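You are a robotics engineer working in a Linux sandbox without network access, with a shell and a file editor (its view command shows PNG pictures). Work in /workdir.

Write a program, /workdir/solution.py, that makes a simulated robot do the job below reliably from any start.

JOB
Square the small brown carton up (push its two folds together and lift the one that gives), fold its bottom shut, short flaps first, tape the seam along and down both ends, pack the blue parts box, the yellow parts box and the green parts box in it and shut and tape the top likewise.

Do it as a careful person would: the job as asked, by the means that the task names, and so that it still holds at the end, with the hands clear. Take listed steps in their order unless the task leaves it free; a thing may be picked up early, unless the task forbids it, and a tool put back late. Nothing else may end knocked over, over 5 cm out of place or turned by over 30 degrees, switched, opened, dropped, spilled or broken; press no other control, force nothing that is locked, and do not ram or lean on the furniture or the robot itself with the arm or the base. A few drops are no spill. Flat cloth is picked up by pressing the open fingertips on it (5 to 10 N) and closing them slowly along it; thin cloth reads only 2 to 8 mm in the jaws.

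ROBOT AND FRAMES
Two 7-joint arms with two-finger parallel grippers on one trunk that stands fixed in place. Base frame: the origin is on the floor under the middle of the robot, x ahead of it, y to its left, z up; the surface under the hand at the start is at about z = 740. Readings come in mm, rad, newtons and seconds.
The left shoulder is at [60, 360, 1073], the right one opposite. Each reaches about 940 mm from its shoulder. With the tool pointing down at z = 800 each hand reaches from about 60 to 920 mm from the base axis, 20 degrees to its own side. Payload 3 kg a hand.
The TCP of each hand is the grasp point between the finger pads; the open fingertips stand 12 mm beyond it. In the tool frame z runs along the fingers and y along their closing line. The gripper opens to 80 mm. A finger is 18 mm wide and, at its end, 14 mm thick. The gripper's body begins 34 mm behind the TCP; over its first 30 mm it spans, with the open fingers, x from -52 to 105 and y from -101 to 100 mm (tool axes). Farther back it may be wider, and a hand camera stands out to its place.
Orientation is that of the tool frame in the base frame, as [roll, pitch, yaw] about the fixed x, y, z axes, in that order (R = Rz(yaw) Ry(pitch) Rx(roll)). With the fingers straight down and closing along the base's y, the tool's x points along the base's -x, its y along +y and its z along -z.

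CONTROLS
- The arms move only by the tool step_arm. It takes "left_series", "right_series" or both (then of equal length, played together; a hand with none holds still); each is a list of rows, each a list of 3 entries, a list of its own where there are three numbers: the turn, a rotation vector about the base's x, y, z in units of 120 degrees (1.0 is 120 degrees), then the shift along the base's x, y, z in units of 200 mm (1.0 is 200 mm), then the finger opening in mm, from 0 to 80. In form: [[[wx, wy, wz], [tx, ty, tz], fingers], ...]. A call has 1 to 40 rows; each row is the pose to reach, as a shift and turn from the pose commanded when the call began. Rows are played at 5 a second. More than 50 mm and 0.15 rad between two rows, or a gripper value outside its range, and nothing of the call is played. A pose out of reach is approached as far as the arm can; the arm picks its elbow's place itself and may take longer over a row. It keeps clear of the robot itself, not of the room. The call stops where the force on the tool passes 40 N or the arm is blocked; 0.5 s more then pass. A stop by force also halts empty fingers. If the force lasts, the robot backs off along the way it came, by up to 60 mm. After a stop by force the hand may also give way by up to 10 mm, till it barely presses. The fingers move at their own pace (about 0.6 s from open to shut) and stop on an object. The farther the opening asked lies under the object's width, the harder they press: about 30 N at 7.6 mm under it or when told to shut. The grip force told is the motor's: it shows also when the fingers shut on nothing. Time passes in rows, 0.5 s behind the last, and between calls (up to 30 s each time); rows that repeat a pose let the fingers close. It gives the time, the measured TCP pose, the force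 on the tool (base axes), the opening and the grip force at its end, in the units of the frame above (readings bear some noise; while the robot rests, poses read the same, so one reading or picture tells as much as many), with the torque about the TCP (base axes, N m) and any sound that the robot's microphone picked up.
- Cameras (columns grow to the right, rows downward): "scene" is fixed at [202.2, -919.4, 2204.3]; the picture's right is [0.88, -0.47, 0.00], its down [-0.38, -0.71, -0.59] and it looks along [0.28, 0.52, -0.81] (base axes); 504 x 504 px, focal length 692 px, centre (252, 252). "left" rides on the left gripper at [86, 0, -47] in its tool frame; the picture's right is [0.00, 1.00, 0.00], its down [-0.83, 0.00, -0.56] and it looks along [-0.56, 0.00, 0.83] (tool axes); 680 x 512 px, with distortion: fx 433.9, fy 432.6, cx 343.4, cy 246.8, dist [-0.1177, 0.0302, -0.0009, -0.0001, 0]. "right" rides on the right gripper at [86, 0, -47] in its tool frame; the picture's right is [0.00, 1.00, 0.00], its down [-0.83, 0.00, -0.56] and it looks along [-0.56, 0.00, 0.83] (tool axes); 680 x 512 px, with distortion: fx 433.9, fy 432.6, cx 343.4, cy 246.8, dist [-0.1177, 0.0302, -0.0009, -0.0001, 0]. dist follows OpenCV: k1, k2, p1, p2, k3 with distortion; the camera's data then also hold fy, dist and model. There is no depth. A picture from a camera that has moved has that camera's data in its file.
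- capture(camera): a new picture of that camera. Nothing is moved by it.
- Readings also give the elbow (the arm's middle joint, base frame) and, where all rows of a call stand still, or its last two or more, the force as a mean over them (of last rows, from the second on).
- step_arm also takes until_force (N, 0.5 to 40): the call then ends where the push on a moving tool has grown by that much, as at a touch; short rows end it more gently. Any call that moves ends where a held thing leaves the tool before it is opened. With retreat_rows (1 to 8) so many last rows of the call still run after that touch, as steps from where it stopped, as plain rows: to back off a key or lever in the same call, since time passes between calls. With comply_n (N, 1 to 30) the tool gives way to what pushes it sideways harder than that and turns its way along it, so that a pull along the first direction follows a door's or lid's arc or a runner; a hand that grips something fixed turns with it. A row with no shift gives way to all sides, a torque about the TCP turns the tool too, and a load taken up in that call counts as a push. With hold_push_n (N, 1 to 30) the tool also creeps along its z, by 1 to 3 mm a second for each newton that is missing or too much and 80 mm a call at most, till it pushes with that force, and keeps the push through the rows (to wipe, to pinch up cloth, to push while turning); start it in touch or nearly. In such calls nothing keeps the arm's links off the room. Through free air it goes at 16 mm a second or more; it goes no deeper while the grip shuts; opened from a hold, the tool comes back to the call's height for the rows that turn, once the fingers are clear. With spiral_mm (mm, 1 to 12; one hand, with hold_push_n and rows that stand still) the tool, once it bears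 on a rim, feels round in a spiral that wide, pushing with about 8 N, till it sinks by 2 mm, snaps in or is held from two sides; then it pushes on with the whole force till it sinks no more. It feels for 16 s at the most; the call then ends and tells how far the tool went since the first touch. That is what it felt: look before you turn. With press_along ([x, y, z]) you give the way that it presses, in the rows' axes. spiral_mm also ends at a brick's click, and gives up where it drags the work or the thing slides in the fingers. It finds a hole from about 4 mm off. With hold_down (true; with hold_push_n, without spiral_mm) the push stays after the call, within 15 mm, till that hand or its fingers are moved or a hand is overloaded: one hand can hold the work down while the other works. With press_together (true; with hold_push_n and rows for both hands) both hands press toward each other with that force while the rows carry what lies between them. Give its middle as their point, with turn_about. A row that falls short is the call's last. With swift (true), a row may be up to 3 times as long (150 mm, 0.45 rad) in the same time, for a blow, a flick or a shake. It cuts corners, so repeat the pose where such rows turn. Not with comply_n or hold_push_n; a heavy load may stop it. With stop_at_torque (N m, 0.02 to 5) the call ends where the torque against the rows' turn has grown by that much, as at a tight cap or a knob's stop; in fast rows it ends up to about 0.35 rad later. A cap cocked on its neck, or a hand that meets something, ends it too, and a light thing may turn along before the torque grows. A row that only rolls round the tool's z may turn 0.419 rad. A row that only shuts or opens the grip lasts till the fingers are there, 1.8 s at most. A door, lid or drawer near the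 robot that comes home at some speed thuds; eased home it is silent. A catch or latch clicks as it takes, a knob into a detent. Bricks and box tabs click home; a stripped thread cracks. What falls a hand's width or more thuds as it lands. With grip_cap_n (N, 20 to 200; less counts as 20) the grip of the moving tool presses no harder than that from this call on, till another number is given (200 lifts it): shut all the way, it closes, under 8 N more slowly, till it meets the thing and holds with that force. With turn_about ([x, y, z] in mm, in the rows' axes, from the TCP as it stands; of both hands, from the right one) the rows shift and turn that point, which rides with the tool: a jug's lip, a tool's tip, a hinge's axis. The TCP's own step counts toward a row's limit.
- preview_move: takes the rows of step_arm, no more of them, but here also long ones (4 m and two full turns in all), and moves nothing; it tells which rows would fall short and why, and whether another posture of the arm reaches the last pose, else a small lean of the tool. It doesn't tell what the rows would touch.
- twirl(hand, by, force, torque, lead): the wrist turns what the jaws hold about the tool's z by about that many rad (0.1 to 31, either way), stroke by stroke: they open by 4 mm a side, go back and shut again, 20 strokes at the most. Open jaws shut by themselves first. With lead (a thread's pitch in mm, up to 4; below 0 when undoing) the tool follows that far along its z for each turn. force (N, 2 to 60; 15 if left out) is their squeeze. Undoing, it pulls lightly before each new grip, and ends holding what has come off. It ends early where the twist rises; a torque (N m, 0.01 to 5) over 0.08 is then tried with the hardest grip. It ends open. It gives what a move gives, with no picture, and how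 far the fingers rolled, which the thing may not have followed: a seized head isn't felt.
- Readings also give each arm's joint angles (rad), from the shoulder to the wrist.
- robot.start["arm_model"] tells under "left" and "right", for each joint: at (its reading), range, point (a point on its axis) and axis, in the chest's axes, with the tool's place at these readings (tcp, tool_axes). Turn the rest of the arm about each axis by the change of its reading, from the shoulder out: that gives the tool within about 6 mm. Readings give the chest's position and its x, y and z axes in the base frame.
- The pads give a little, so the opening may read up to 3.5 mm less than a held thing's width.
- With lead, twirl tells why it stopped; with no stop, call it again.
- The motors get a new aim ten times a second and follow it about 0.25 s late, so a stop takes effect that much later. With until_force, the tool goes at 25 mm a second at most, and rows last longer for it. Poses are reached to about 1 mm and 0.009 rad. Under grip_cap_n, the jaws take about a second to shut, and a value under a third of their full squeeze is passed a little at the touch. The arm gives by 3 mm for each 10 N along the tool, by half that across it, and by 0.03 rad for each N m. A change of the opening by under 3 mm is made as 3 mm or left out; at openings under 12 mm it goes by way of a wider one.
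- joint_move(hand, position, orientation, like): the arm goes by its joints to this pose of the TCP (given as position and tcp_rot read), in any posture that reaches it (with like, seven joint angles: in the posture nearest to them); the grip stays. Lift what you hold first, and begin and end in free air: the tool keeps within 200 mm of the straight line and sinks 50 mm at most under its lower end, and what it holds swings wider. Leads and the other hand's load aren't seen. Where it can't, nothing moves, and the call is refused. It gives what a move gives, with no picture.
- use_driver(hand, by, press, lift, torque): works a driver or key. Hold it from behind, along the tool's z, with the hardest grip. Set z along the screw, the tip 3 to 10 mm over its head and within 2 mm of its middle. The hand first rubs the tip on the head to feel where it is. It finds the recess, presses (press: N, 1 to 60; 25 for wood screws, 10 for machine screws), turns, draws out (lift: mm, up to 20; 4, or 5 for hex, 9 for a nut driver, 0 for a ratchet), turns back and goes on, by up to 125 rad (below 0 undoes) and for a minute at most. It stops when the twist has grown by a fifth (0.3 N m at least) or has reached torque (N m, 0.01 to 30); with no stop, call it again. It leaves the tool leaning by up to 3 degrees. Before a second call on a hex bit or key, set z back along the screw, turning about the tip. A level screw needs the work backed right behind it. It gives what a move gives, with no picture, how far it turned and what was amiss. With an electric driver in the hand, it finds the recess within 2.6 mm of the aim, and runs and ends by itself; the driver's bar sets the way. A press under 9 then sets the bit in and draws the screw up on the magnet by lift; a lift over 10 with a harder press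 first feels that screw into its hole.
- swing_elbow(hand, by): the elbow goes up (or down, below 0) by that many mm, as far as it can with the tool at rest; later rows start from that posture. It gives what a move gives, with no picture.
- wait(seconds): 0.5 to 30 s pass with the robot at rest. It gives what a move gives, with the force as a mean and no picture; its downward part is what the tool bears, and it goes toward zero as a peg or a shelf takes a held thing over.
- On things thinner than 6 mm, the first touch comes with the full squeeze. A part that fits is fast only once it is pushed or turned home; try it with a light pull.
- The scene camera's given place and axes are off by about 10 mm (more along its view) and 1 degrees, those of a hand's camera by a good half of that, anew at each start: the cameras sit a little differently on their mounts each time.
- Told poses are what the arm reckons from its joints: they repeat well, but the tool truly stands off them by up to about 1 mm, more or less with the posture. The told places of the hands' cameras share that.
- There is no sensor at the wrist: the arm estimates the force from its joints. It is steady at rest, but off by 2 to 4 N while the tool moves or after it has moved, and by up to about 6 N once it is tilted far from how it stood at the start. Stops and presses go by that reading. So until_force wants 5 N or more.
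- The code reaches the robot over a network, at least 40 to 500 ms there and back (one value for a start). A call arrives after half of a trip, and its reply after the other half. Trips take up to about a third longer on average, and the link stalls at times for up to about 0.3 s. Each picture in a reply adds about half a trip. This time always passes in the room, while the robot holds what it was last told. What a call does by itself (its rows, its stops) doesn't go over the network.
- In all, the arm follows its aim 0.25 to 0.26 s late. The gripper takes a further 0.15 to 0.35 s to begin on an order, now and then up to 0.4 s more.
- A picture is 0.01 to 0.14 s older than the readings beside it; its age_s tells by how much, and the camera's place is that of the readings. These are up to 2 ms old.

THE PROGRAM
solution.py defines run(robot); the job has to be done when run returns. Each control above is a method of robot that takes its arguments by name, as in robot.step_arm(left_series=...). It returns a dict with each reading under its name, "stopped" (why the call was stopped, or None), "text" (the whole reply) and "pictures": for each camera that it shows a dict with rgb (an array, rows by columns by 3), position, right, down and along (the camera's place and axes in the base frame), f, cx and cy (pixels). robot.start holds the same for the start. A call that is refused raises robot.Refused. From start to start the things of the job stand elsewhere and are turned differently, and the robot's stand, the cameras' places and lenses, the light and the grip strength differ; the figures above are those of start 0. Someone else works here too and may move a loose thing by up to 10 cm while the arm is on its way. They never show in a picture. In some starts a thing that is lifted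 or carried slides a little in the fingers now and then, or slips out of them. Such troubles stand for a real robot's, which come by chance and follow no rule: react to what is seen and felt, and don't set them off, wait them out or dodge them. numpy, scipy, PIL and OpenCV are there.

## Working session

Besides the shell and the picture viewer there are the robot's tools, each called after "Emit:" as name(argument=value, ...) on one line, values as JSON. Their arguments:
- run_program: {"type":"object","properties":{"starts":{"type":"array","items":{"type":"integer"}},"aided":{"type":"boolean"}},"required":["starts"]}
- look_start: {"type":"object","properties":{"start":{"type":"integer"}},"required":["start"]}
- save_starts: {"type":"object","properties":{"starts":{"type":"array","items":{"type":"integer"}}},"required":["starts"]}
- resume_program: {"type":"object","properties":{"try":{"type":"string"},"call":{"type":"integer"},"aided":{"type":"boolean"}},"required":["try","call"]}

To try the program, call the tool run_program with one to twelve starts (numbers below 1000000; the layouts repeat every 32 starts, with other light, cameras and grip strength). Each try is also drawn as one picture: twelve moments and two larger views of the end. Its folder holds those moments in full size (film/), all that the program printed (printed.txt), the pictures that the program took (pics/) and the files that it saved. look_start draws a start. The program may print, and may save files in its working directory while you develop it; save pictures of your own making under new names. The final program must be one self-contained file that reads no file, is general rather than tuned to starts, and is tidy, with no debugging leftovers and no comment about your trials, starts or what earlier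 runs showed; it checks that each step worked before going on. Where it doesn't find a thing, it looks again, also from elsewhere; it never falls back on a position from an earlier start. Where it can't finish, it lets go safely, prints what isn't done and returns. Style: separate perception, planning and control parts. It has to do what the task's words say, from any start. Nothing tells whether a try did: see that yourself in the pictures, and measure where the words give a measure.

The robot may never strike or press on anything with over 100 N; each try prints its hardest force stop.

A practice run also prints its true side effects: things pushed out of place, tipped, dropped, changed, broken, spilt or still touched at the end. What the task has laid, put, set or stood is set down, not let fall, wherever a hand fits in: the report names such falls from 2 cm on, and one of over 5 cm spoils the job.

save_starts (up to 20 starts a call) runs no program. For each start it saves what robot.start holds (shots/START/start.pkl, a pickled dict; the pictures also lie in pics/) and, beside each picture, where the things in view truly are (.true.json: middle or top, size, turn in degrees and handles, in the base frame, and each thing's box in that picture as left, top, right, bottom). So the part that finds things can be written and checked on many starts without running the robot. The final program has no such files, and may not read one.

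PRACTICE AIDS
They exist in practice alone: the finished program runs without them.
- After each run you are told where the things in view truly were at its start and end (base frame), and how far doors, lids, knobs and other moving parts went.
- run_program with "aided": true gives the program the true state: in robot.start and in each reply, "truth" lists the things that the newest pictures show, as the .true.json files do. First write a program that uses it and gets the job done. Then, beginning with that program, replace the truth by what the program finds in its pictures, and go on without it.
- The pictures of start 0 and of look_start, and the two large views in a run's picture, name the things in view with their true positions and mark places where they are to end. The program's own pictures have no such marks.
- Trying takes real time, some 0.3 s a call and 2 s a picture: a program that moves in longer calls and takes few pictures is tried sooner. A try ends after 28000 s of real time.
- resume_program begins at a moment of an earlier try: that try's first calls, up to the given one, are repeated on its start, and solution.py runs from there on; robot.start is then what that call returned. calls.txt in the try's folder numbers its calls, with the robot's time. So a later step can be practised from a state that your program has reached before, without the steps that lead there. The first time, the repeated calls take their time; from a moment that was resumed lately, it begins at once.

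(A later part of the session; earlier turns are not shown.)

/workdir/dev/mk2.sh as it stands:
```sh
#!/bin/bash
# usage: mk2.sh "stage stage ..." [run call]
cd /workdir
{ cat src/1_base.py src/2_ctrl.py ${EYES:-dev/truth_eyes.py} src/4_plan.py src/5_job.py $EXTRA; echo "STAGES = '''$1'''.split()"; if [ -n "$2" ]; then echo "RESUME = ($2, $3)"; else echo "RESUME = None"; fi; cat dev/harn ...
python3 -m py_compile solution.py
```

```bash
cd /workdir; wc -l src/*.py dev/*.py dev/mk2.sh; cat src/1_base.py
```

```text
   163 src/1_base.py
   109 src/2_ctrl.py
   457 src/3_see.py
   284 src/4_plan.py
   385 src/5_job.py
   130 dev/base.py
    54 dev/calib0.py
    27 dev/col.py
     3 dev/crop.py
    17 dev/dry.py
    23 dev/e1.py
    19 dev/e2.py
    23 dev/e3.py
    18 dev/e4.py
    24 dev/e5.py
    16 dev/e6.py
    29 dev/e7.py
    45 dev/fake.py
    33 dev/flaps.py
    54 dev/harness.py
    48 dev/kin.py
    26 dev/lay.py
    13 dev/mont.py
    35 dev/plantest.py
    36 dev/see.py
    34 dev/test_carton.py
    30 dev/test_things.py
    20 dev/trk.py
    59 dev/truth_eyes.py
    70 dev/x1.py
    12 dev/x2.py
     9 dev/x3.py
     5 dev/mk2.sh
  2310 total
"""Square up a flat carton, close and tape its bottom, pack three boxes, close and tape its top.

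Lengths are in mm, angles in degrees and forces in N, in the robot's base frame unless noted.
The parts of this file: geometry, known shapes, control, perception, planning, the job.
"""
import itertools

import cv2
import numpy as np
from scipy.optimize import least_squares
from scipy.spatial.transform import Rotation

# ======================================================================================
# Geometry
# ======================================================================================

X, Y, Z = np.eye(3)
HANDS = ('left', 'right')


def vec(*values):
    return np.array(values, float)


def unit(v):
    return v / np.linalg.norm(v, axis=-1, keepdims=True)


def sin(degrees):
    return np.sin(np.radians(degrees))


def cos(degrees):
    return np.cos(np.radians(degrees))


def wrap(degrees, period=360):
    return (degrees + period / 2) % period - period / 2


def heading(v):
    return np.degrees(np.arctan2(v[..., 1], v[..., 0]))


def turn(rotvec):
    """The rotation matrix of a rotation vector given in degrees."""
    return Rotation.from_rotvec(rotvec, degrees=True).as_matrix()


def rotvec_of(matrix):
    return Rotation.from_matrix(matrix).as_rotvec(degrees=True)


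TOOL_DOWN = np.diag([-1.0, 1.0, -1.0])


class Pose:
    """A pose of the TCP. From straight down the tool is spun about the vertical, then swung.

    The spin is not wrapped, so that it also says which way round the wrist has to go.
    """

    def __init__(self, p, swing=(0, 0), spin=0):
        self.p, self.swing, self.spin = np.array(p, float), np.array(swing, float), float(spin)
        self.R = turn([*self.swing, 0]) @ turn(self.spin * Z) @ TOOL_DOWN

    @classmethod
    def leaning(cls, p, toward, lean, spin):
        """The fingers point `lean` degrees off straight down, toward the heading `toward`."""
        return cls(p, lean * vec(sin(toward), -cos(toward)), spin)

    @classmethod
    def from_matrix(cls, p, R, spin_near):
        z = R[:, 2]
        bare = cls.leaning(p, heading(z), np.degrees(np.arccos(np.clip(-z[2], -1, 1))), 0)
        spin = heading((TOOL_DOWN @ bare.R.T @ R @ TOOL_DOWN)[:, 0])
        return cls(p, bare.swing, spin_near + wrap(spin - spin_near))

    def __add__(self, shift):
        return Pose(self.p + shift, self.swing, self.spin)

    def blend(self, other, share):
        return Pose(self.p + share * (other.p - self.p), self.swing + share * (other.swing - self.swing),
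                    self.spin + share * (other.spin - self.spin))

    def points(self, local):
        return self.p + np.asarray(local, float) @ self.R.T


class Frame:
    """An upright frame: a place and a turn about the vertical."""

    def __init__(self, p, yaw):
        self.p, self.yaw = np.array(p, float), float(yaw)
        self.R = turn(self.yaw * Z)

    def points(self, local):
        return self.p + np.asarray(local, float) @ self.R.T

    def local(self, points):
        return (np.asarray(points, float) - self.p) @ self.R

    def moved(self, shift=(0, 0, 0), yaw=0):
        return Frame(self.points(shift), self.yaw + yaw)

    def pose(self, point, toward=0, lean=0, spin=0, by=(0, 0, 0)):
        """The pose that brings the tool's point `by` to this frame's `point`."""
        pose = Pose.leaning(self.points(point), toward + self.yaw, lean, spin + self.yaw)
        return pose + -pose.R @ np.asarray(by, float)


class Box(Frame):
    """A parts box as it lies: its frame is in the middle of its underside."""

    def __init__(self, p, yaw, size):
        super().__init__(p, yaw)
        self.size = size

    def outline(self):
        return self.points(rectangle(self.size[0] / 2, self.size[1] / 2))


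def rectangle(x, y):
    """The corners of a level rectangle; x and y are each a half size or a pair of bounds."""
    (x0, x1), (y0, y1) = [v if np.ndim(v) else (-v, v) for v in (x, y)]
    return np.array([(x0, y0, 0), (x1, y0, 0), (x1, y1, 0), (x0, y1, 0)], float)


def along_outline(corners, count):
    shares = np.arange(count)[:, None] / count
    return np.vstack([a + shares * (b - a) for a, b in zip(corners, np.roll(corners, -1, 0))])


# ======================================================================================
# Known shapes
# ======================================================================================

TABLE = 740.0

# The carton. Squared, its frame has x across the seam, y along it and z up, with the origin
# between the hinges of the two upper short flaps.
HALF_LENGTH, HALF_WIDTH, WALL_HEIGHT = 122.0, 86.5, 94.0
FLAP, LONG_HINGE, CARD = 85.0, 4.0, 3.3
RIM_BOTTOM_UP = TABLE + FLAP + LONG_HINGE + WALL_HEIGHT
RIM_UPRIGHT = TABLE + LONG_HINGE + CARD / 2 + WALL_HEIGHT
# Flat or lying, its frame is on the table under the lower wall, with x along the tube.
LEFT_FOLD, RIGHT_FOLD, SHORT_WALL = 120.0, -291.5, 170.0

BOX = vec(110, 52, 40)
COLOURS = ('blue', 'yellow', 'green')


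# Points of the hand and of the held tape gun, in the tool frame.
TIP = vec(0, 0, 12)
TIP_CAMERA_SIDE, TIP_FAR_SIDE = vec(9, 0, 12), vec(-9, 0, 12)
ROLLER = vec(-178, -33, 0)

# The map of what lies on the table.
MAP_ORIGIN, MAP_CELL, MAP_SHAPE = vec(480, -420), 2.0, (280, 450)


def map_cells(points):
    return np.round((points[..., :2] - MAP_ORIGIN) / MAP_CELL).astype(int)
```

```bash
cd /workdir; cat src/2_ctrl.py
```

```text
# ======================================================================================
# Control
# ======================================================================================

class Trouble(Exception):
    """A step did not go as it should."""


class Arms:
    """Moves the two hands along poses and keeps the newest readings."""

    def __init__(self, robot):
        self.robot = robot
        self.reading = robot.start
        self.aim = {hand: self.measured(hand, 0) for hand in HANDS}
        self.opening = {hand: 80.0 for hand in HANDS}
        self.sounds = ''

    def measured(self, hand, spin_near=None):
        R = Rotation.from_euler('xyz', self.reading[hand + '_tcp_rot']).as_matrix()
        spin_near = self.aim[hand].spin if spin_near is None else spin_near
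        return Pose.from_matrix(self.reading[hand + '_position'], R, spin_near)

    def force(self, hand):
        return np.array(self.reading[hand + '_contact_force'], float)

    def gap(self, hand):
        return self.reading[hand + '_finger_gap']

    def joints(self, hand):
        return np.array(self.reading[hand + '_joint angles'], float)

    def lag(self, hand):
        """How far what the hand presses on keeps it from its aim."""
        return self.measured(hand).p - self.aim[hand].p

    def move(self, step=45.0, swing=7.5, rest=0, touching=False, **ways):
        """Take each named hand through its way: a list of poses and of finger openings.

        An opening holds from the pose before it on. `step` and `swing` limit a row, `rest`
        adds rows at the end. Unless `touching`, the hands are taken to end in free air.
        """
        options = {key: ways.pop(key) for key in list(ways) if key not in HANDS}
        rows = {hand: self._rows(hand, way, step, swing) for hand, way in ways.items()}
        count = max(map(len, rows.values())) + rest
        rows = {hand: own + own[-1:] * (count - len(own)) for hand, own in rows.items()}
        for first in range(0, count, 40):
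            if self._play({hand: own[first:first + 40] for hand, own in rows.items()}, options):
                return True
        if not touching:
            self.aim.update({hand: self.measured(hand) for hand in rows})
        return False

    def grip(self, hand, opening):
        self.move(**{hand: [opening]}, rest=4, touching=True)
        return self.gap(hand)

    def take_posture(self, hand, joints):
        """Let the arm take the posture nearest to these joint angles, with the hand where it is."""
        if np.abs(self.joints(hand) - joints).max() > 0.15:
            try:
                self.reading = self.robot.joint_move(hand=hand, position=list(self.reading[hand + '_position']),
                                                     orientation=list(self.reading[hand + '_tcp_rot']), like=list(joints))
            except self.robot.Refused as e:
                print(e)
                return
            self.aim[hand] = self.measured(hand)

    def _rows(self, hand, way, step, swing):
        pose, opening, rows = self.aim[hand], self.opening[hand], []
        for item in way if isinstance(way, list) else [way]:
            if isinstance(item, Pose):
                count = int(np.ceil(max(np.linalg.norm(item.p - pose.p) / step, self._sweep(pose, item) / swing, 1e-6)))
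                rows += [(pose.blend(item, (k + 1) / count), opening) for k in range(count)]
                pose = item
            else:
                opening = float(item)
        if not rows or rows[-1][1] != opening:
            rows.append((pose, opening))
        return rows

    @staticmethod
    def _sweep(start, end):
        """The fastest rate of turning on the way from one pose to another, per whole way."""
        turns = [start.blend(end, share).R for share in np.linspace(0, 1, 7)]
        return 6 * max(np.linalg.norm(rotvec_of(b @ a.T)) for a, b in zip(turns, turns[1:]))

    def _play(self, rows, options):
        """Play one call. True if it ended at a touch that was asked for."""
        series = {hand + '_series': [[(rotvec_of(pose.R @ self.aim[hand].R.T) / 120).tolist(),
                                      ((pose.p - self.aim[hand].p) / 200).tolist(), opening]
                                     for pose, opening in own] for hand, own in rows.items()}
        self.reading = self.robot.step_arm(**series, **options)
        self.sounds += str(self.reading.get('heard') or '')
        short = [key for key in self.reading if 'out of reach' in key]
        halted = self.reading['stopped'] or (short and f'{short[0]}: {self.reading[short[0]]}')
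        for hand, own in rows.items():
            pose, self.opening[hand] = own[-1]
            if halted:
                here = self.measured(hand)
                nearest = min([self.aim[hand]] + [row[0] for row in own], key=lambda row: np.linalg.norm(
                    row.p - here.p) + 3 * np.linalg.norm(rotvec_of(row.R @ here.R.T)))
                pose = self.measured(hand, nearest.spin)
            self.aim[hand] = pose
        if halted and (short or 'until_force' not in options):
            raise Trouble(f'a move was halted ({str(halted)[:160]})')
        return bool(halted)
```

```bash
cd /workdir; cat src/3_see.py
```

```text
# ======================================================================================
# Perception
# ======================================================================================

# Things are modelled as sets of blocks. A block is four rows: a corner and its three edges.
UNIT_CORNERS = np.array(list(itertools.product((0.0, 1.0), repeat=3)))
UNIT_EDGES = np.array([(a, b) for a, b in itertools.combinations(UNIT_CORNERS, 2) if np.abs(a - b).sum() == 1])


def block(x, y, z):
    """A block along the axes; x, y and z are each a half size or a pair of bounds."""
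    low, high = np.array([v if np.ndim(v) else (-v, v) for v in (x, y, z)], float).T
    return np.vstack([low, np.diag(high - low)])


def placed(blocks, p, R):
    blocks = np.asarray(blocks) @ R.T
    blocks[:, 0] += p
    return blocks


def spots_in(blocks, unit_spots):
    """The points of each block that lie at these shares of its edges."""
    return blocks[:, :1] + unit_spots @ blocks[:, 1:]


def hidden(points, eye, blocks):
    """Which points are behind or in a block, as seen from the eye."""
    inverse = np.linalg.inv(blocks[:, 1:])
    skin = 0.25 / np.linalg.norm(blocks[:, None, 1:], axis=-1)
    start, way = (eye - blocks[:, :1]) @ inverse, (points - eye) @ inverse + 1e-12
    bounds = np.stack([(skin - start) / way, (1 - skin - start) / way])
    enter, leave = bounds.min(0).max(-1), bounds.max(0).min(-1)
    return ((enter < leave) & (enter < 1) & (leave > 0)).any(0)


def tube_blocks(opening, near, far):
    """The walls, near flaps, far flaps and hollow of a tube that lies along x, centred on the origin.

    The order is lower, left, upper, right; a flap's angle is 0 in line with its wall and 90 shut.
    """
    rise, run = SHORT_WALL * vec(0, -cos(opening), sin(opening)), 2 * LEFT_FOLD * Y
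    sides = np.array([run, rise, -run, -rise])
    corners = np.cumsum(sides, 0) - sides - (run + rise) / 2
    along = unit(sides)
    out = along[:, [0, 2, 1]] * (0, 1, -1)
    half = (WALL_HEIGHT / 2 + vec(LONG_HINGE, 0, LONG_HINGE, 0))[:, None] * X
    panels = [np.stack([corners - half, sides, 2 * half, CARD * out], 1)]
    for end, angles in ((-1, near), (1, far)):
        c, s = cos(np.array(angles, float))[:, None], sin(np.array(angles, float))[:, None]
        reach, face = end * c * X - s * out, c * out + end * s * X
        hinge = corners + end * half + CARD / 2 * (out - face)
        panels.append(np.stack([hinge + FLAP_NOTCH * along, sides - 2 * FLAP_NOTCH * along, FLAP_REACH * reach, CARD * face], 1))
    return np.concatenate(panels + [[(corners[0] - half[1], run, 2 * half[1], rise)]])


FLAP_NOTCH, FLAP_REACH = 3.3, 85.5


def lying_blocks(x, y, yaw, opening=2.0, *near):
    frame = Frame((x, y, TABLE), yaw)
    middle = frame.points((0, -SHORT_WALL / 2 * cos(opening), CARD + SHORT_WALL / 2 * sin(opening)))
    return placed(tube_blocks(opening, near or (0, 0, 0, 0), (0, 0, 0, 0)), middle, frame.R)


STOOD_UP = turn(90 * Y)


def standing_blocks(rim, x, y, yaw, opening, *upper):
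    lower = [0 if rim > RIM_UPRIGHT else 90] * 4
    return placed(tube_blocks(opening, upper, lower), vec(x, y, rim - WALL_HEIGHT / 2), turn(yaw * Z) @ STOOD_UP)


def box_blocks(size, x, y, yaw):
    return placed([block(size[0] / 2, size[1] / 2, (0, size[2]))], vec(x, y, TABLE), turn(yaw * Z))


def hand_blocks(pose, gap, own):
    """The parts of a hand that may hide something from a camera."""
    parts = [block(x, sorted(side * (gap / 2 + np.array(y))), z) for side in (1, -1)
             for x, y, z in ((11, (-1, 17), (-15, 13)), (13, (-1, 34), (-45, -4)))]
    if not own:
        parts += [block((-55, 32), 105, (-125, -32)), block((30, 112), 25, (-80, -20)), block(55, 55, (-270, -125))]
    return placed(parts, pose.p, pose.R)


class Camera:
    """What has been learnt about a hand's camera: how it truly sits on its mount, and its colour cast."""

    def __init__(self):
        self.mount, self.cast = np.zeros(6), vec(0.08, 0.2)


class View:
    """A picture freed of its lens distortion, with the camera's pose."""

    SIZE = (760, 572)

    def __init__(self, picture, camera, in_the_way):
        self.camera, self.f, self.centre = camera, picture['f'], (vec(*self.SIZE) - 1) / 2
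        u, _, v = np.linalg.svd(np.column_stack([picture[axis] for axis in ('right', 'down', 'along')]))
        self.told_R, self.told_p = u @ v, np.array(picture['position'], float)
        matrix = lambda fx, fy, cx, cy: np.array([(fx, 0, cx), (0, fy, cy), (0, 0, 1)], float)
        maps = cv2.initUndistortRectifyMap(matrix(self.f, picture.get('fy', self.f), picture['cx'], picture['cy']),
                                           np.array(picture.get('dist', np.zeros(5)), float), None,
                                           matrix(self.f, self.f, *self.centre), self.SIZE, cv2.CV_32FC1)
        self.rgb = cv2.remap(picture['rgb'], *maps, cv2.INTER_LINEAR, borderMode=cv2.BORDER_REPLICATE)
        self.settle()
        within = cv2.remap(np.ones(picture['rgb'].shape[:2], np.uint8), *maps, cv2.INTER_NEAREST)
        self.clear = cv2.erode(within & ~self.silhouette(in_the_way), np.ones((7, 7), np.uint8), borderValue=0)
        logs = np.log(cv2.GaussianBlur(self.rgb.astype(np.float32), None, 0.7) + 6)
        self.brightest, self.known = np.exp(logs.max(2)) - 6, {}
        self.shades = np.dstack([logs[..., 1], logs[..., 0] - logs[..., 1], logs[..., 1] - logs[..., 2]])

    def settle(self):
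        """Take on the camera's true seat."""
        self.R, self.p = self.told_R @ turn(self.camera.mount[:3]), self.told_p + self.told_R @ self.camera.mount[3:]

    def depth(self, points):
        return (points - self.p) @ self.R[:, 2]

    def project(self, points):
        seen = (points - self.p) @ self.R
        return self.centre + self.f * seen[..., :2] / np.maximum(seen[..., 2:], 1)

    def rays(self, pixels):
        """The directions of these pixels in the camera's own axes."""
        return unit(np.column_stack([(pixels - self.centre) / self.f, np.ones(len(pixels))]))

    def onto(self, pixels, height):
        """Where these pixels meet the level at this height."""
        rays = self.rays(pixels) @ self.R.T
        return self.p + rays * (height - self.p[2]) / np.minimum(rays[:, 2:], -1e-3)

    def read(self, image, pixels):
        """The image's values at a table of pixels; 0 outside it."""
        return cv2.remap(image, np.clip(pixels, -9, 9999).astype(np.float32), None, cv2.INTER_LINEAR)

    def shows(self, points):
        return (self.read(self.clear, self.project(points)[:, None])[:, 0] > 0) & (self.depth(points) > 25)

    def silhouette(self, blocks, shrink=1):
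        mask = np.zeros((self.SIZE[1] // shrink, self.SIZE[0] // shrink), np.uint8)
        points = spots_in(blocks, UNIT_CORNERS)
        if self.depth(points).min() < 10:
            points = spots_in(blocks, np.linspace(UNIT_EDGES[:, 0], UNIT_EDGES[:, 1], 25).reshape(-1, 3))
        pixels = (16 * ((self.project(points) + 0.5) / shrink - 0.5)).astype(np.int32)
        for own, ahead in zip(pixels, self.depth(points) >= 10):
            if ahead.any():
                cv2.fillConvexPoly(mask, cv2.convexHull(own[ahead]), 1, shift=4)
        return mask

    def tint(self):
        """The colour of each pixel, whatever its brightness, with the table's colour as zero."""
        return self.shades[..., 1:] - self.camera.cast.astype(np.float32)

    def likeness(self, stuff):
        """For each pixel, 1 where it has the colour of this stuff, falling to 0 where it has not."""
        if stuff not in self.known:
            (a, b), least, most, spread = TINTS[stuff]
            share, aside = cv2.split(cv2.transform(self.tint(), np.array([(a, b), (b, -a)]) / (a * a + b * b)))
            margin = np.minimum(np.minimum(share - least, most - share), spread * np.maximum(share, 1) - np.abs(aside))
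            self.known[stuff] = np.clip(0.5 + 5 * margin, 0, 1)
        return self.known[stuff]

    def evidence(self, stuff, shrink):
        """A small picture that is positive where the stuff is seen, and negative where it is not and nothing may hide it."""
        own, covers = self.likeness(stuff), np.max([self.likeness(other) for other in MAY_HIDE[stuff]], 0)
        votes = own - (1 - own) * (1 - covers) * (0.3 if stuff in COLOURS else 1)
        votes *= self.clear * np.clip((self.brightest - 20) / 15, 0, 1)
        return cv2.resize(votes, None, fx=1 / shrink, fy=1 / shrink, interpolation=cv2.INTER_AREA)


# Each stuff's usual tint, the least and the most of it that counts, and how far the hue may stray.
TINTS = {'card': ((0.155, 0.16), 0.55, 2.6, 0.4), 'blue': ((-0.58, -0.72), 0.5, 2, 0.3), 'yellow': ((0.17, 1.3), 0.5, 2, 0.13),
         'green': ((-0.79, 0.33), 0.5, 2, 0.35), 'red': ((0.98, -0.04), 0.55, 2, 0.25), 'tape': ((0.36, 0.6), 0.65, 2, 0.2)}
MAY_HIDE = {'card': ('tape', 'red', *COLOURS), 'red': ('card',), 'blue': ('card', 'yellow', 'green'),
            'yellow': ('card', 'blue', 'green'), 'green': ('card', 'blue', 'yellow')}


def calibrate(views, cameras):
    """Learn each camera's seat from how the views agree with each other, and its cast from the table."""
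    sift, matcher = cv2.SIFT_create(900, contrastThreshold=0.02), cv2.BFMatcher()
    features = [sift.detectAndCompute(cv2.cvtColor(view.rgb, cv2.COLOR_RGB2GRAY), view.clear) for view in views]
    pairs, rays = [], []
    for i, j in itertools.combinations(range(len(views)), 2):
        if min(len(features[i][0]), len(features[j][0])) > 2 and np.linalg.norm(views[i].p - views[j].p) > 30:
            for best, second in matcher.knnMatch(features[i][1], features[j][1], k=2):
                if best.distance < 0.7 * second.distance:
                    pairs.append((i, j))
                    rays.append((features[i][0][best.queryIdx].pt, features[j][0][best.trainIdx].pt))
    if len(pairs) < 60:
        raise Trouble('the pictures have too little in common to check the cameras by')
    pairs, rays = np.array(pairs), np.array(rays)
    for index, view in enumerate(views):
        rays3 = np.zeros((*pairs.shape, 3)) if index == 0 else rays3
        rays3[pairs == index] = view.rays(rays[pairs == index])
    usual = np.tile([0.5] * 3 + [5.0] * 3, len(cameras))

    def misses(mounts):
        for camera, mount in zip(cameras, mounts.reshape(-1, 6)):
            camera.mount = mount
        for view in views:
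            view.settle()
        ways = np.einsum('nkij,nkj->nki', np.array([view.R for view in views])[pairs], rays3)
        base = np.diff(np.array([view.p for view in views])[pairs], axis=1)
        normals = np.cross(base, ways)
        return views[0].f * np.sum(normals[:, 0] * ways[:, 1], 1) / np.linalg.norm(normals, axis=(1, 2))

    mounts = np.zeros(len(usual))
    near = np.abs(misses(mounts)) < 20
    for scale in (3, 1, 0.4):
        mounts = least_squares(lambda m: np.append(misses(m)[near], 0.3 * m / usual), mounts, loss='cauchy',
                               f_scale=scale, x_scale=usual).x
    r = misses(mounts)
    print('calib', len(r), (abs(r) < 1).sum(), np.median(abs(r)).round(2), mounts.round(2).tolist())
    table = np.array([(x, y, TABLE) for x in range(560, 860, 8) for y in range(-700, 500, 8)], float)
    for camera in cameras:
        tints = np.vstack([view.read(view.shades, view.project(table[view.shows(table)])[:, None])[:, 0, 1:]
                           for view in views if view.camera is camera and view.shows(table).any()])
        camera.cast = vec(0.08, 0.2)
        for reach in (0.15, 0.1, 0.05, 0.03):
            camera.cast = np.median(tints[np.linalg.norm(tints - camera.cast, axis=1) < reach], 0)


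class Fitter:
    """Fits a model, a function from a few numbers to blocks, to what some views show."""

    SHARES = (np.arange(8) + 0.5) / 8
    EDGE_SPOTS = (UNIT_EDGES[:, :1] + SHARES[:, None] * (UNIT_EDGES[:, 1:] - UNIT_EDGES[:, :1])).reshape(-1, 3)
    EDGE_WAYS = np.repeat(UNIT_EDGES[:, 1] - UNIT_EDGES[:, 0], len(SHARES), 0) / len(SHARES)

    def __init__(self, model, views, stuff, shrink, solid=None):
        self.whole, self.views, self.shrink = model, views, shrink
        self.model = lambda *values: model(*values)[:solid]
        self.votes = [view.evidence(stuff, shrink) for view in views]
        self.dice = np.random.default_rng(1)

    def cover(self, values):
        """How much more of the stuff than of anything else the model's silhouettes cover."""
        blocks = self.whole(*values)
        return sum(cv2.sumElems(votes * view.silhouette(blocks, self.shrink))[0] for view, votes in zip(self.views, self.votes))

    def search(self, guess, spread, rounds=10, count=60):
        """The values near a guess that cover best, by drawing ever closer round the best so far."""
        middle, spread, kept = np.array(guess, float), np.array(spread, float), [(self.cover(guess), np.array(guess, float))]
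        for _ in range(rounds):
            drawn = middle + spread * self.dice.normal(size=(count, len(middle)))
            kept = sorted(kept + [(self.cover(values), values) for values in drawn], key=lambda entry: -entry[0])[:count // 6]
            best = np.array([values for _, values in kept])
            middle, spread = (best[0] + best.mean(0)) / 2, 0.75 * best.std(0) + 0.25 * spread
        return kept[0][1]

    def edges(self, view, blocks, reach):
        """The spots on the model's edges that a view shows, their normals, and how sharply the picture changes along these."""
        points, ways = spots_in(blocks, self.EDGE_SPOTS).reshape(-1, 3), (self.EDGE_WAYS @ blocks[:, 1:]).reshape(-1, 3)
        index = np.flatnonzero((np.linalg.norm(ways, axis=1) > 1.5) & view.shows(points))
        index = index[~hidden(points[index], view.p, blocks)]
        if not len(index):
            return index, np.zeros((0, 2)), np.zeros((0, 2)), np.zeros((0, 2 * reach + 1))
        pixels = view.project(points[index])
        run = view.project(points[index] + 0.01 * ways[index]) - pixels
        length = np.linalg.norm(run, axis=1, keepdims=True) + 1e-9
        normals, run = run[:, ::-1] * (1, -1) / length, run / length * np.minimum(100 * length, 40)
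        grid = (pixels[:, None, None] + np.arange(-reach - 1, reach + 2)[:, None, None] * normals[:, None, None]
                + np.linspace(-0.45, 0.45, 9)[:, None] * run[:, None, None]).reshape(len(index), -1, 2)
        shape = len(index), 2 * reach + 3, 9, -1
        profiles = view.read(view.shades, grid).reshape(shape).mean(2)
        clear = view.read(view.clear, grid).reshape(shape).min((2, 3))
        sharpness = np.linalg.norm((profiles[:, 2:] - profiles[:, :-2]) * (0.5, 1.2, 1.0), axis=2) * clear[:, 2:] * clear[:, :-2]
        return index, pixels, normals, sharpness

    @staticmethod
    def trust(sharpness):
        return sharpness ** 2 / (sharpness ** 2 + 0.03 ** 2)

    def support(self, values, reach=1):
        """For each spot on the model's visible edges, how clearly the picture has an edge there."""
        blocks = self.model(*values)
        return np.concatenate([self.trust(self.edges(view, blocks, reach)[3].max(1)) for view in self.views] + [[0.0]])

    def merit(self, values, reach=1):
        return np.sum(self.support(values, reach) - 0.4)

    def scan(self, values, which, choices):
        """The values with one of them set to the choice that the edges bear out best."""
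        tries = [values] + [np.where(np.arange(len(values)) == which, choice, values) for choice in choices]
        return max(tries, key=lambda own: self.merit(own, 3))

    def polish(self, values, spread, tries):
        """Refine from several starts close by, since the two edges of a thin panel are easily taken for each other."""
        starts = [values + 0.4 * np.array(spread) * self.dice.normal(size=len(values)) * (k > 0) for k in range(tries)]
        return max((self.refine(start, spread, (6, 3, 3)) for start in starts), key=self.merit)

    def refine(self, values, spread, reaches):
        """Draw the model's edges onto the edges in the pictures."""
        start, spread = np.array(values, float), np.array(spread, float)
        values = start
        for reach in reaches:
            blocks, matches = self.model(*values), []
            for view in self.views:
                index, pixels, normals, sharpness = self.edges(view, blocks, reach)
                before, peak, after = sharpness[:, :-2], sharpness[:, 1:-1], sharpness[:, 2:]
                steps = np.arange(1 - reach, reach)
                liking = ((peak > before) & (peak >= after)) * self.trust(peak) * np.exp(-(steps / reach) ** 2)
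                best = np.arange(len(index)), liking.argmax(1)
                offset = steps[best[1]] + (after - before)[best] / np.maximum(2 * (2 * peak - before - after)[best], 1e-6)
                depth = view.depth(spots_in(blocks, self.EDGE_SPOTS).reshape(-1, 3)[index])
                weight = self.trust(peak[best]) * (liking[best] > 0) / np.hypot(0.25 * reach, 0.4 * view.f / depth)
                matches.append((view, index, normals, np.sum(pixels * normals, 1) + np.clip(offset, -reach, reach), weight))

            def misses(own):
                points = spots_in(self.model(*own), self.EDGE_SPOTS).reshape(-1, 3)
                return np.concatenate([weight * (np.sum(view.project(points[index]) * normals, 1) - goal)
                                       for view, index, normals, goal, weight in matches] + [(own - start) / spread])

            values = least_squares(misses, values, loss='cauchy', x_scale=spread, max_nfev=8).x
        return values

    def agreement(self, values):
        """How well the stuff ends at the model's outline, from 0 to 1, and how long a piece of outline shows, in pixels."""
        blocks, sums = self.whole(*values), np.zeros((2, 2))
        for view, votes in zip(self.views, self.votes):
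            inside = view.silhouette(blocks, self.shrink)
            grown = lambda mask, by: cv2.dilate(mask, np.ones((2 * by + 1, 2 * by + 1), np.uint8))
            bands = (grown(1 - inside, 2) - grown(1 - inside, 1), 1), (grown(inside, 2) - grown(inside, 1), -1)
            sums += [(np.sum(band * (sign * votes > 0.1)), np.sum(band * (np.abs(votes) > 0.1))) for band, sign in bands]
        return (sums[:, 0] / (sums[:, 1] + 1)).min(), sums[:, 1].min() * self.shrink


def gun_blocks(x, y, yaw):
    """The red parts of the tape gun as it lies: its handle and the hub of its roll."""
    return placed(GUN_PARTS, vec(x, y, GUN_HEIGHT), turn(yaw * Z))


GUN_HEIGHT = TABLE + 29
GUN_PARTS = np.concatenate([[block((-117, 8), 10, 16)]] + [placed([block(36, 9.6, (22, 24))], vec(73, 25, 0), turn(30 * k * Z)) for k in range(6)])


class Carton(Frame):
    """The carton as it was seen: its frame, how far it is open, and the angles of the flaps that are worked on."""

    def __init__(self, p, yaw, opening, flaps=(0, 0, 0, 0)):
        super().__init__(p, yaw)
        self.opening, self.flaps = opening, np.array(flaps, float)

    def blocks(self, *values):
        values = values or (*self.p[:2], self.yaw, self.opening, *self.flaps)
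        return lying_blocks(*values) if self.p[2] == TABLE else standing_blocks(self.p[2], *values)


def fit_carton(views, guess, loose):
    """The carton near a guess, or None. `loose` tells how unsure the opening and the flaps' angles are."""
    fitter, start = Fitter(guess.blocks, views, 'card', 4, solid=-1), vec(*guess.p[:2], guess.yaw, guess.opening, *guess.flaps)
    loose, found = np.maximum(loose, 0.01), []
    spread = vec(6, 6, 2, *np.minimum(loose, 4))
    for place, yaw, count in ((8, 3, 48), (35, 8, 90), (70, 14, 150), (70, 25, 240)):
        values = fitter.refine(fitter.search(start, [place, place, yaw, *loose], 14, count), spread, (10, 6))
        for flap in 4 + np.flatnonzero(loose[1:] > 5):
            choices = np.arange(-12, 95, 3.0)
            values = fitter.scan(values, flap, choices[np.abs(choices - start[flap]) < 2.5 * loose[flap - 3]])
        values = fitter.polish(values, spread, 5)
        share, length = fitter.agreement(values)
        if length > 350:
            found.append((share + fitter.support(values, 2).mean(), share, values))
        if found and max(entry[0] for entry in found) > (1.5 if guess.opening < 10 else 1.68):
            break
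    score, share, values = max(found, key=lambda entry: entry[0], default=(0, 0, None))
    fit_carton.info = (place, round(float(share), 2), int(length), round(float(score - share), 2))
    return Carton((*values[:2], guess.p[2]), values[2], values[3], values[4:]) if share > 0.75 and score > 1.4 else None


def patches(views, stuff, height, least):
    """Where on the table the views show patches of a stuff, taken to lie at this height and to cover `least` mm²."""
    spots = []
    for view in views:
        mask = cv2.morphologyEx((view.likeness(stuff) > 0.5) * view.clear, cv2.MORPH_CLOSE, np.ones((15, 15), np.uint8))
        _, _, stats, middles = cv2.connectedComponentsWithStats(mask)
        places = view.onto(middles[1:], height)
        areas = stats[1:, cv2.CC_STAT_AREA] * (view.depth(places) / view.f) ** 2
        spots += [(area, place) for area, place in zip(areas, places) if area > least and 470 < place[0] < 1010 and abs(place[1]) < 900]
    kept = []
    for _, place in sorted(spots, key=lambda spot: -spot[0]):
        if all(np.linalg.norm(place - other) > 35 for other in kept):
            kept.append(place)
    return kept[:8]


def best_views(views, place, count):
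    """The views that have a place nearest to their middle."""
    near = [view for view in views if view.shows(place + 30 * np.array([X, -X, Y, -Y])).any()]
    return sorted(near, key=lambda view: np.linalg.norm(view.project(place) - view.centre + (0, 50)))[:count]


BOX_LIES = (BOX, BOX[[0, 2, 1]], BOX[[1, 2, 0]])


def fit_box(views, colour, guess=None):
    """The parts box of this colour, on its base, side or end, or None. It is sought first where it is guessed."""
    starts = [(guess.p, guess.yaw, guess.size)] if guess else []
    starts += [(place, None, size) for size in BOX_LIES for place in patches(views, colour, TABLE + 0.75 * size[2], 700)]
    found = []
    for place, yaw, size in starts:
        fitter = Fitter(lambda *values: box_blocks(size, *values), best_views(views, vec(*place[:2], TABLE + 30), 4), colour, 2)
        if not fitter.views:
            continue
        rough = [fitter.search((*place[:2], yaw), (5, 5, 4), 6, 30)] if yaw is not None else [
            fitter.search((*place[:2], turned), (14, 14, 20), 7, 30) for turned in (0, 60, 120)]
        values = fitter.polish(max(rough, key=fitter.cover), (4, 4, 3), 2)
        share, length = fitter.agreement(values)
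        if length > 150:
            found.append((share + fitter.support(values, 2).mean(), share, Box((*values[:2], TABLE), values[2], size)))
            if found[-1][0] > 1.72:
                break
    score, share, box = max(found, key=lambda entry: entry[0], default=(0, 0, None))
    fit_box.info = (len(found), round(float(share), 2), round(float(score - share), 2))
    return box if share > 0.7 and score > 1.5 else None


def fit_gun(views, guess=None):
    """The frame of the tape gun that lies on its side, at the place to grip it; or None."""
    starts = [(*guess.p[:2], guess.yaw)] if guess else []
    starts += [(*(place - off * vec(cos(yaw), sin(yaw), 0))[:2], yaw) for place in patches(views, 'red', TABLE + 48, 1500)
               for yaw in (0, 60, -60, 180) for off in (-50, 75)]
    found = []
    for start in starts:
        near = best_views(views, vec(*start[:2], GUN_HEIGHT), 4)
        if near:
            values = Fitter(gun_blocks, near, 'red', 4).search(start, (20, 20, 12), 9, 48)
            fitter = Fitter(gun_blocks, near, 'red', 2)
            values = fitter.search(values, (2, 2, 1), 8, 36)
            found.append((*fitter.agreement(values), values))
            if found[-1][0] > 0.9 and found[-1][1] > 450:
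                break
    share, _, values = max([entry for entry in found if entry[1] > 450], key=lambda entry: entry[0], default=(0, 0, None))
    fit_gun.info = (len(found), round(float(share), 2), int(_))
    return Frame((*values[:2], GUN_HEIGHT), wrap(values[2])) if share > 0.8 else None


def map_clutter(views, known):
    """Which cells of the map are not bare table, leaving out the things whose blocks are known."""
    cells = np.dstack([*(MAP_ORIGIN[:, None, None] + MAP_CELL * np.indices(MAP_SHAPE)), np.full(MAP_SHAPE, TABLE)])
    seen, bare, behind = np.zeros((3, *MAP_SHAPE), np.float32)
    for view in views:
        tint, light = cv2.GaussianBlur(view.tint(), None, 1.5), view.shades[..., 0]
        plain = (np.abs(tint) < (0.06, 0.085)).all(2) & (np.abs(light - cv2.GaussianBlur(light, None, 4)) < 0.06)
        covered = cv2.dilate(view.silhouette(known), np.ones((11, 11), np.uint8))
        read = lambda mask: view.read(mask.astype(np.float32), view.project(cells)) > 0.5
        shown = read(view.clear) & (view.depth(cells) > 50) & (view.depth(cells) < 650)
        seen += shown & ~read(covered)
        bare += shown & ~read(covered) & read(plain)
        behind += shown & read(covered)
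    taken = np.where(seen > 0, bare < 0.34 * seen, behind == 0).astype(np.uint8)
    taken = cv2.morphologyEx(taken, cv2.MORPH_CLOSE, np.ones((3, 3), np.uint8))
    return cv2.morphologyEx(taken, cv2.MORPH_OPEN, np.ones((3, 3), np.uint8)) > 0
```

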